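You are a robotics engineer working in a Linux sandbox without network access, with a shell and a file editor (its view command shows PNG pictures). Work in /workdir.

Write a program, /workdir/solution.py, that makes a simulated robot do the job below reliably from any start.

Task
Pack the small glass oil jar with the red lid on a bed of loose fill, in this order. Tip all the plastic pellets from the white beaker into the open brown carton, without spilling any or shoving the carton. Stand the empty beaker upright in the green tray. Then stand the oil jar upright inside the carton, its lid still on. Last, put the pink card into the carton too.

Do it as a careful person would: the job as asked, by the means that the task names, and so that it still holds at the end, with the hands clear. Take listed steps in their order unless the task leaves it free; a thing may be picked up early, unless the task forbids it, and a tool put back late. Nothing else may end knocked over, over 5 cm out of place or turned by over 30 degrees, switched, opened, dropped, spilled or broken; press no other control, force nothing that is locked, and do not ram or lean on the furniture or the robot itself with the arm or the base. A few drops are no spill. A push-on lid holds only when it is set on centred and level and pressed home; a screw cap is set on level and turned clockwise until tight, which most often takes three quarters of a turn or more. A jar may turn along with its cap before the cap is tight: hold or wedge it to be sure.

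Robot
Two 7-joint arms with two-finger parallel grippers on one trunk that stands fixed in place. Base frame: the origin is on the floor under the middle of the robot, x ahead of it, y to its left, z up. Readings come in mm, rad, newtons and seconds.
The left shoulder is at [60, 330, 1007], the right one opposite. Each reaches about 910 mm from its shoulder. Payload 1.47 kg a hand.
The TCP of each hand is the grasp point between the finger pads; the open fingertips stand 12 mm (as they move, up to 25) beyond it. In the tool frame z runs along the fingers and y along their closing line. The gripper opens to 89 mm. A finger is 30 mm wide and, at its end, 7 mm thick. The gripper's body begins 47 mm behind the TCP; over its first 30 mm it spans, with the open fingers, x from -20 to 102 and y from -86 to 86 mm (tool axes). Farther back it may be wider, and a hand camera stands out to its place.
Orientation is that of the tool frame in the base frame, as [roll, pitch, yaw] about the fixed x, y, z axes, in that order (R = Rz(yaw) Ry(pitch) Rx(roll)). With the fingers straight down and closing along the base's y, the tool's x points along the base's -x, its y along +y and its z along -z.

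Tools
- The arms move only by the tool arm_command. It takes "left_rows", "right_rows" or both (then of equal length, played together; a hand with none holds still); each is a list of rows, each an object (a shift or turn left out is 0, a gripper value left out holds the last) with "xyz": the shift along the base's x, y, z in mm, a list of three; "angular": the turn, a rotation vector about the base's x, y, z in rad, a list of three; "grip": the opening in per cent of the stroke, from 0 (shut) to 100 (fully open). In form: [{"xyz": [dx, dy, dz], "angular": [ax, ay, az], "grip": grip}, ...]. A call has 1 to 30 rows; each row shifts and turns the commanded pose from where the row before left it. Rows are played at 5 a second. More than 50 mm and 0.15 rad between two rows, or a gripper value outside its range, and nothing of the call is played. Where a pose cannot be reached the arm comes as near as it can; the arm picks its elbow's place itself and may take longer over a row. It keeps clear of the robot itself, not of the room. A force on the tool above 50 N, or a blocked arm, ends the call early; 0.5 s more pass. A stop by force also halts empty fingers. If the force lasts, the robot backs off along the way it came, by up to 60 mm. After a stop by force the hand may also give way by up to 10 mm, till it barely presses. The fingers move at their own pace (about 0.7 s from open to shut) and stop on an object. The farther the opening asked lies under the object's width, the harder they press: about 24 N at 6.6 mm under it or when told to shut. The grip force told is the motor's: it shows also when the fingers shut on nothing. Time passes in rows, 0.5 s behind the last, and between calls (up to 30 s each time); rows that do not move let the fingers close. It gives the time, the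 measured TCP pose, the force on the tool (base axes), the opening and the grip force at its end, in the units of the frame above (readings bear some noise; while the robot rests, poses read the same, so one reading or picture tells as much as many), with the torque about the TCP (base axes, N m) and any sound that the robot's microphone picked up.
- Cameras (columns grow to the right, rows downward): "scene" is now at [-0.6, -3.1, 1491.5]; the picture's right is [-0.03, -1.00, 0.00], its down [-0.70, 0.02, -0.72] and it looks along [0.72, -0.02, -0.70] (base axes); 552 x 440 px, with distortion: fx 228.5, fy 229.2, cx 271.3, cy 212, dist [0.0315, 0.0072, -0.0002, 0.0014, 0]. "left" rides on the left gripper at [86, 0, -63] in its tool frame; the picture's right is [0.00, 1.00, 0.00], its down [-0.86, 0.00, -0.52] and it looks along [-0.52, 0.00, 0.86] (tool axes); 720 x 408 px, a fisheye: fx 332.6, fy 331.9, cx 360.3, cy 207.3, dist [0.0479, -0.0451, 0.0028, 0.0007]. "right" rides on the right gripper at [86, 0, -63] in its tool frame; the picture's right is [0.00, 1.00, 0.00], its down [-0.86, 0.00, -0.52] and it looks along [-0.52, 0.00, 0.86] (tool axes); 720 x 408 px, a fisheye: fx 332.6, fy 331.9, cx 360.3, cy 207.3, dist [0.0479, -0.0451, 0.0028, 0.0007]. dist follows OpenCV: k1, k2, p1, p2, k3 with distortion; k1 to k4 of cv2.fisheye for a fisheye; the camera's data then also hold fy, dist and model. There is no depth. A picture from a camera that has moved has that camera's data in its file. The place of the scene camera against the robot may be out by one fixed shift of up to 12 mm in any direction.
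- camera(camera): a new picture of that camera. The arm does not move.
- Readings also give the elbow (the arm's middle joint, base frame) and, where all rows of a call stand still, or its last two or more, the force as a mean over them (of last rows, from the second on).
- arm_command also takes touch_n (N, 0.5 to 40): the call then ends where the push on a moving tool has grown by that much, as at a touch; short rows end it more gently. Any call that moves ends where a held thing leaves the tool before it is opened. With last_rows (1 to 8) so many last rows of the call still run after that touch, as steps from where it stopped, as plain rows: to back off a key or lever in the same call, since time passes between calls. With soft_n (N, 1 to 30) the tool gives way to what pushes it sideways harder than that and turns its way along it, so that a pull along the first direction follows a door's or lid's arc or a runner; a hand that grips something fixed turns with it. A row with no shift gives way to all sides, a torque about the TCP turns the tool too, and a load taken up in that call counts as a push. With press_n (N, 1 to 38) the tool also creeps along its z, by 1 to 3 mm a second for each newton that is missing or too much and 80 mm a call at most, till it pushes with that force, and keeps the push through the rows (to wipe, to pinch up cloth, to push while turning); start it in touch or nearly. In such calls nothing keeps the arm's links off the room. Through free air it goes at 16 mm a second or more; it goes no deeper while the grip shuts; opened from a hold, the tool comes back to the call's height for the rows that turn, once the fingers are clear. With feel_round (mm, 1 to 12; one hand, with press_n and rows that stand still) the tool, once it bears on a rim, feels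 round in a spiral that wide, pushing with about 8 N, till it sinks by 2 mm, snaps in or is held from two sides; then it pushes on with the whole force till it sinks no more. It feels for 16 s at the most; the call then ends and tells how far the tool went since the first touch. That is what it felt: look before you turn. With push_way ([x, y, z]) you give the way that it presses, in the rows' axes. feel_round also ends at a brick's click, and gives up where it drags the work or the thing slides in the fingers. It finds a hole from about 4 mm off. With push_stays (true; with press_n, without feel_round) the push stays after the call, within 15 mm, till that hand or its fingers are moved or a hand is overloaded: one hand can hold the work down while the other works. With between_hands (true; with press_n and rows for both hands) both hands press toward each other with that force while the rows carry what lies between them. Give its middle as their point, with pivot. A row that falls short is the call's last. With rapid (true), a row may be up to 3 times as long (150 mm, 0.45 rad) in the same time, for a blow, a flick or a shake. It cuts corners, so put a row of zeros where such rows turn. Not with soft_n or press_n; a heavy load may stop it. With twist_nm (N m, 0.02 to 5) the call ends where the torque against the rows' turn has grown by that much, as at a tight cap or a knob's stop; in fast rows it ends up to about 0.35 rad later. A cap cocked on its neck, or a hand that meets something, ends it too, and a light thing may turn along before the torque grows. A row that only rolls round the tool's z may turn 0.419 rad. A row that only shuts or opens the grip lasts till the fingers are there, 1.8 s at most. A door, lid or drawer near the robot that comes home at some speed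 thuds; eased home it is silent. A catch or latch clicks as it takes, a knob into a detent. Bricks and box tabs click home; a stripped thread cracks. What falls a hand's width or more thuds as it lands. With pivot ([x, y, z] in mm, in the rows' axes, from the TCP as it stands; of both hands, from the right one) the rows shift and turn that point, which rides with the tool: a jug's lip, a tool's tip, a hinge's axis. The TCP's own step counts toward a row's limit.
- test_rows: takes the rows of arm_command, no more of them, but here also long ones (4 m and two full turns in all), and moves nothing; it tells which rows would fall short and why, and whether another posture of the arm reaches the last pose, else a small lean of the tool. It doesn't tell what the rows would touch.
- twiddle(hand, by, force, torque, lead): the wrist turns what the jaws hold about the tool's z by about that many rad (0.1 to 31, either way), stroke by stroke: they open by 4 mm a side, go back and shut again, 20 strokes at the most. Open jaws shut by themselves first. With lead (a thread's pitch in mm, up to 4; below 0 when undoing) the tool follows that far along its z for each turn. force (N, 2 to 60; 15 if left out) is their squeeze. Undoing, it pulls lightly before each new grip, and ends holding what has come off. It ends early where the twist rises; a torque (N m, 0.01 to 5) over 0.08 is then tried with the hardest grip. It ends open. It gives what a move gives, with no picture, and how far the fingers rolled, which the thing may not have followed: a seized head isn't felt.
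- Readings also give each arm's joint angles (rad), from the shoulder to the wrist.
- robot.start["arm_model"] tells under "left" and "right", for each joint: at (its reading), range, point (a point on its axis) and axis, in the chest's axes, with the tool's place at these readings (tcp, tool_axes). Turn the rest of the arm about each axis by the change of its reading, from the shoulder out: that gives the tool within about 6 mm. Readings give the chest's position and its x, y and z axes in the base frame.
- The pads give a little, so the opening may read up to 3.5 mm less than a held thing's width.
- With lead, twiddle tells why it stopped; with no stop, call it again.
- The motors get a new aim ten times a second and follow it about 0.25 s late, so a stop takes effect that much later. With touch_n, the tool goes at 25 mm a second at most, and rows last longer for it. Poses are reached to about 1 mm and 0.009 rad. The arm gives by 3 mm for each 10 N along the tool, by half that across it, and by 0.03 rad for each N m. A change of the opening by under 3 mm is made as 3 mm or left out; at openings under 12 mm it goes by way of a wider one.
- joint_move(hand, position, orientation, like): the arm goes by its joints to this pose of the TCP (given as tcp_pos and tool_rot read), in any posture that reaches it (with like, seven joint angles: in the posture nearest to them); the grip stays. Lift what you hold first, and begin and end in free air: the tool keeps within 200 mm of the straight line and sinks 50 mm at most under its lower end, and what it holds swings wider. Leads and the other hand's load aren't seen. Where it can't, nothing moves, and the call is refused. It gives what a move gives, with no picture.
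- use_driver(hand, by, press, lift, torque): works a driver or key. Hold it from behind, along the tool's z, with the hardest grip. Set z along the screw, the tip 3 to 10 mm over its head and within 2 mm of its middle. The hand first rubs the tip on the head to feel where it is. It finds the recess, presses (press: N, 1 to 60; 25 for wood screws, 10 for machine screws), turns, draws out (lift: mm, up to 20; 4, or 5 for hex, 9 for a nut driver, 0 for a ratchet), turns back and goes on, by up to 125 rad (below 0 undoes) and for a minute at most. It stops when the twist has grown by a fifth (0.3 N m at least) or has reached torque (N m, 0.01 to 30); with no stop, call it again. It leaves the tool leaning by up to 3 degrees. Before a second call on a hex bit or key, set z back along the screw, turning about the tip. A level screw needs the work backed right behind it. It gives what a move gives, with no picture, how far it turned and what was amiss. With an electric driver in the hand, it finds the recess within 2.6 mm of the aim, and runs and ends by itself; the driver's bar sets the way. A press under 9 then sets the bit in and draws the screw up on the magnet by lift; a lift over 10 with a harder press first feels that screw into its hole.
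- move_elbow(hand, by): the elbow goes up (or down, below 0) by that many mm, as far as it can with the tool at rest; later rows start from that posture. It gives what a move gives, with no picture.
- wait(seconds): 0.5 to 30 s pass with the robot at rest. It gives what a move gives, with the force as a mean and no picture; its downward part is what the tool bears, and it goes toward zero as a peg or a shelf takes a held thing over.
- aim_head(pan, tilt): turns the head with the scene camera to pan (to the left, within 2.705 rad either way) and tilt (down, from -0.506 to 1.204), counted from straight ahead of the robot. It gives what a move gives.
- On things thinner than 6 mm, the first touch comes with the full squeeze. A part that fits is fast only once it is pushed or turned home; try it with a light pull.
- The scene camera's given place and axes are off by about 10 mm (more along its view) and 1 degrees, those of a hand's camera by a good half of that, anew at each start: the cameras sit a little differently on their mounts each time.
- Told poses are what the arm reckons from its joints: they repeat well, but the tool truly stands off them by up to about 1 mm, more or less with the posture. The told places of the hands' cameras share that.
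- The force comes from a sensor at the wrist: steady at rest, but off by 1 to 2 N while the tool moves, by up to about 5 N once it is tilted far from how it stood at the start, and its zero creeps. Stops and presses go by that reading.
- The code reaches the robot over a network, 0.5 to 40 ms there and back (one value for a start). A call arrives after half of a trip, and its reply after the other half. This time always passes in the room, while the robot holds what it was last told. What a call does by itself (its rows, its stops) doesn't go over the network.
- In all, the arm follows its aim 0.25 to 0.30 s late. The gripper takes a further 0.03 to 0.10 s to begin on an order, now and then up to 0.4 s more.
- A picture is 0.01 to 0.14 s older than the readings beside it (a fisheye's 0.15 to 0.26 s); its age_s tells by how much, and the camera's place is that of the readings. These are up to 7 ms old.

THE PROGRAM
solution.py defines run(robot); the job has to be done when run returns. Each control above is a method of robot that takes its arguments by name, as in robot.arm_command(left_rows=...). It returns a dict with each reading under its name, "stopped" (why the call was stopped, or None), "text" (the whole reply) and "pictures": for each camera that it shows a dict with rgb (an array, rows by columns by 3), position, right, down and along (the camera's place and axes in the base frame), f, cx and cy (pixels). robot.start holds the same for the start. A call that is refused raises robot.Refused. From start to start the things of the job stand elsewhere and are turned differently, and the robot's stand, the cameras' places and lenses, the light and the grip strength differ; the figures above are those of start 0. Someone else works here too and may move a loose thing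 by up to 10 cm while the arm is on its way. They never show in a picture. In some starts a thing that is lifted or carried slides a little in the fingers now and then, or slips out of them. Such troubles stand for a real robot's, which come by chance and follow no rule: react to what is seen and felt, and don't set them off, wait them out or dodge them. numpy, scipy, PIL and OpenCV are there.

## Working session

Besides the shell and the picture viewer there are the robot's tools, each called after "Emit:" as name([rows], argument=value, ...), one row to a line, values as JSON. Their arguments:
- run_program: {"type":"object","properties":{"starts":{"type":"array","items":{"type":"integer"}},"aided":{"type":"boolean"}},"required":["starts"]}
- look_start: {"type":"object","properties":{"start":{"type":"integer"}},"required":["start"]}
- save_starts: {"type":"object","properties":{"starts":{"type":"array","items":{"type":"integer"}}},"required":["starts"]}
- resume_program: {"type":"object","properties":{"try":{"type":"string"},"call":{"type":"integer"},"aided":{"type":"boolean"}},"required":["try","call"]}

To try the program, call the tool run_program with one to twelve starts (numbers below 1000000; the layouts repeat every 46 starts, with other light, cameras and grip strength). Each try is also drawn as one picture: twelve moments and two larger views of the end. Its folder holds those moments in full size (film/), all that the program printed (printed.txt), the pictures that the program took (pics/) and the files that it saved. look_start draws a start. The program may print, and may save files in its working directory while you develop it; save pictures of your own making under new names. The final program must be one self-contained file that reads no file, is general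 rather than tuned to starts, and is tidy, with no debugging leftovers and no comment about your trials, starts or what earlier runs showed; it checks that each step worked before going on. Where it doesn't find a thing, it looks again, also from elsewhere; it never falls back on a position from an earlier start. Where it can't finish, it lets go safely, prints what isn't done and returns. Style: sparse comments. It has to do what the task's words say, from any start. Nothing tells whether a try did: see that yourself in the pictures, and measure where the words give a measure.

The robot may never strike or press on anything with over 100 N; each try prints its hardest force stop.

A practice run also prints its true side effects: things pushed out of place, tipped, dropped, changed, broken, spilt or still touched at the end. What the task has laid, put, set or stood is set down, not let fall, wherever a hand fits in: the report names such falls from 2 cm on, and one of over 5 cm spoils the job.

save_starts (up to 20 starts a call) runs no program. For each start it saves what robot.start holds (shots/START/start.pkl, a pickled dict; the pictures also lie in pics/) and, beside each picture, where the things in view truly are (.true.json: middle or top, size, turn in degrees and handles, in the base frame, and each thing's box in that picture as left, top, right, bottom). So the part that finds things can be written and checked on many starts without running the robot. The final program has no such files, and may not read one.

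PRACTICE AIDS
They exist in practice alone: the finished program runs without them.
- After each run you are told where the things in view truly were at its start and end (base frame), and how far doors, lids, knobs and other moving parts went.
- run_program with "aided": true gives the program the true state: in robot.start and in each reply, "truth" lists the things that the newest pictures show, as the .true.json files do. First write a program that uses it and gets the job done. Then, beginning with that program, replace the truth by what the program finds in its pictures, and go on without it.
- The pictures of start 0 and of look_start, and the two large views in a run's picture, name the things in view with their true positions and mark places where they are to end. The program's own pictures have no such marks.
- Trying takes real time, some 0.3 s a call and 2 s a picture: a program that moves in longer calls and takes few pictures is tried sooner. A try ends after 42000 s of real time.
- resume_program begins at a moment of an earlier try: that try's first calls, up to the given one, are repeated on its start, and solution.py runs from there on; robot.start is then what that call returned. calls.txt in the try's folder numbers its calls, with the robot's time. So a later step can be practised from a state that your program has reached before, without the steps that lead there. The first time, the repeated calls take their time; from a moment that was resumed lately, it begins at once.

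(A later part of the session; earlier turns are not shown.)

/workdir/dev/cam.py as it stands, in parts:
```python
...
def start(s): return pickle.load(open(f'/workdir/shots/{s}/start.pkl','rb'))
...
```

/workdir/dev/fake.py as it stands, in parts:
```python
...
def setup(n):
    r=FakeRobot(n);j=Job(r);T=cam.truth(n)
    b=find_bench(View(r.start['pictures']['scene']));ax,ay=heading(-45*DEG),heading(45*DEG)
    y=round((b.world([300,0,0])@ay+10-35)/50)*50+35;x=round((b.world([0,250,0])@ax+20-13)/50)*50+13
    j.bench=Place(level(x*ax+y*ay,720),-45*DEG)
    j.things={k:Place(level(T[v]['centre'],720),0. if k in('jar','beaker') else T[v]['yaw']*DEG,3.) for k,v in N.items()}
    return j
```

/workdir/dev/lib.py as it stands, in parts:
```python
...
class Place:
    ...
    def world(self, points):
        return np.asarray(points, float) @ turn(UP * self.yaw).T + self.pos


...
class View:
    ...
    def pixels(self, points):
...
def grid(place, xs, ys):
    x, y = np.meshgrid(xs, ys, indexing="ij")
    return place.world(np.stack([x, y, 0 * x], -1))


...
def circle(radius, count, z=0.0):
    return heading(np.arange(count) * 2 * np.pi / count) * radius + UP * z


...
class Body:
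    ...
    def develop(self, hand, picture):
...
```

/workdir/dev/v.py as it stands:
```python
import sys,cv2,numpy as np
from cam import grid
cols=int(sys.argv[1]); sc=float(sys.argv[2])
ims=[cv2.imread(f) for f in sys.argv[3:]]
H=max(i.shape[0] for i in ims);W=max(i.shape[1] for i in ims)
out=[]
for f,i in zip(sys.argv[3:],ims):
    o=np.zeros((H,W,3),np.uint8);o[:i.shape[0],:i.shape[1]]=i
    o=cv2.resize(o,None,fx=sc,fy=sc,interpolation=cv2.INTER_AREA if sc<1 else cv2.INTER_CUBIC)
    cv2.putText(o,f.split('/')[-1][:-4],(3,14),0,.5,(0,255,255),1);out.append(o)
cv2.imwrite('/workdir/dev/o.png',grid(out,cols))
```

```bash
cd /workdir/dev; ls ../runs/012_start0/pics/*.png | xargs python v.py 3 0.8; cat ../runs/012_start0/calls.txt | tail -22
```

```text
123 200.7 s wait
124 200.7 s camera
125 207.2 s arm_command
126 208.2 s wait
127 208.2 s camera
128 209.2 s wait
129 209.3 s camera
130 211.8 s arm_command
131 216.8 s arm_command
132 217.8 s wait
133 217.8 s camera
134 218.8 s wait
135 218.8 s camera
136 220.0 s arm_command
137 221.0 s wait
138 221.0 s camera
139 222.0 s wait
140 222.1 s camera
141 224.8 s arm_command
142 225.8 s wait
143 225.8 s camera
144 227.2 s arm_command
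```

View /workdir/dev/o.png

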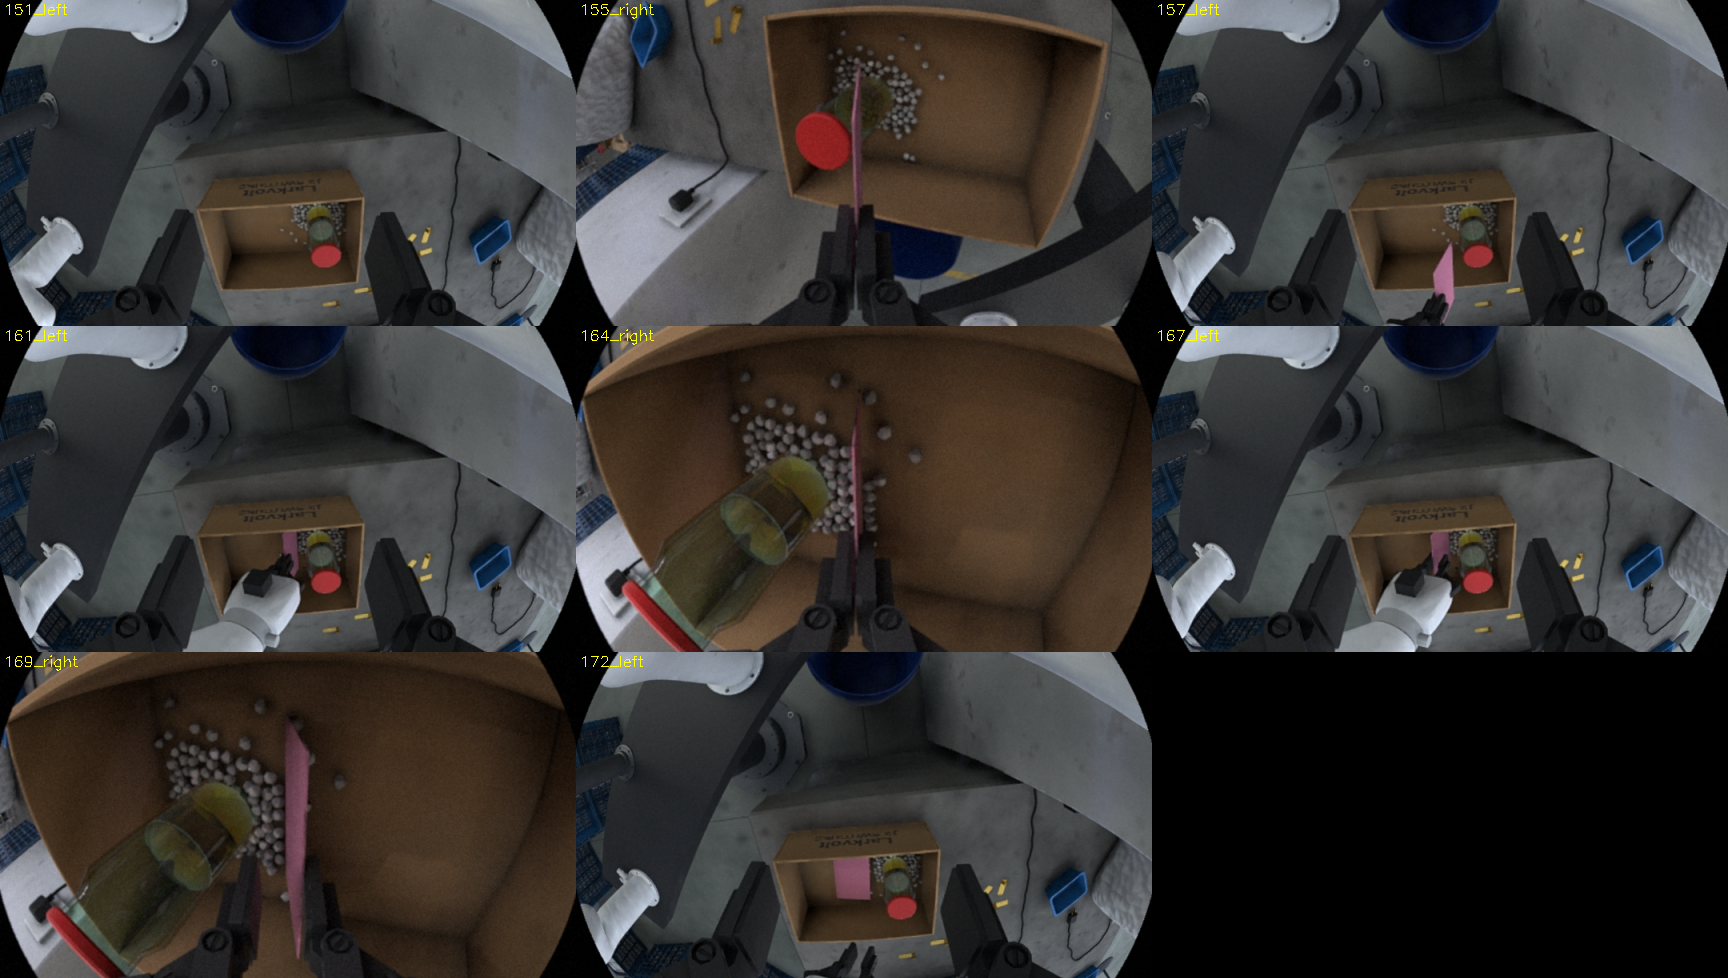

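```bash
cd /workdir/dev; cat > t19.py <<'E'
from fake import *
ims=[]
def line(im,v,a,b,c):
    uv=v.pixels(np.linspace(a,b,40))
    for q in uv:
        if q[0]>0:cv2.circle(im,(int(q[0]*1.2+.5),int(q[1]*1.2+.5)),1,c,-1)
def wire(im,v,b,x0,x1,y0,y1,z0,z1,c):
    C=[(x0,y0),(x1,y0),(x1,y1),(x0,y1)]
    for i in range(4):
        p,q=C[i],C[(i+1)%4]
        line(im,v,b.world([*p,z0]),b.world([*p,z1]),c);line(im,v,b.world([*p,z1]),b.world([*q,z1]),c)
for s,h in ((0,'left'),(0,'right'),(4,'left'),(4,'right'),(9,'left'),(9,'right')):
    j=setup(s);v=j.develop(h,j.robot.start['pictures'][h]);b=j.bench
    im=cv2.resize(np.clip(v.rgb*1.5,0,255).astype(np.uint8),None,fx=1.2,fy=1.2)
    wire(im,v,b,-620,-20,550,1150,-720,400,(255,255,0))
    wire(im,v,b,-20,15,595,640,110,165,(255,0,255))
    wire(im,v,b,620,950,250,550,0,110,(0,255,255))
    wire(im,v,b,0,1500,0,1200,0,0,(255,0,0))
    ims.append(im[:,:,::-1])
cv2.imwrite('o.png',cam.grid(ims,2))
E
python t19.py
```

```text
(no output)
```

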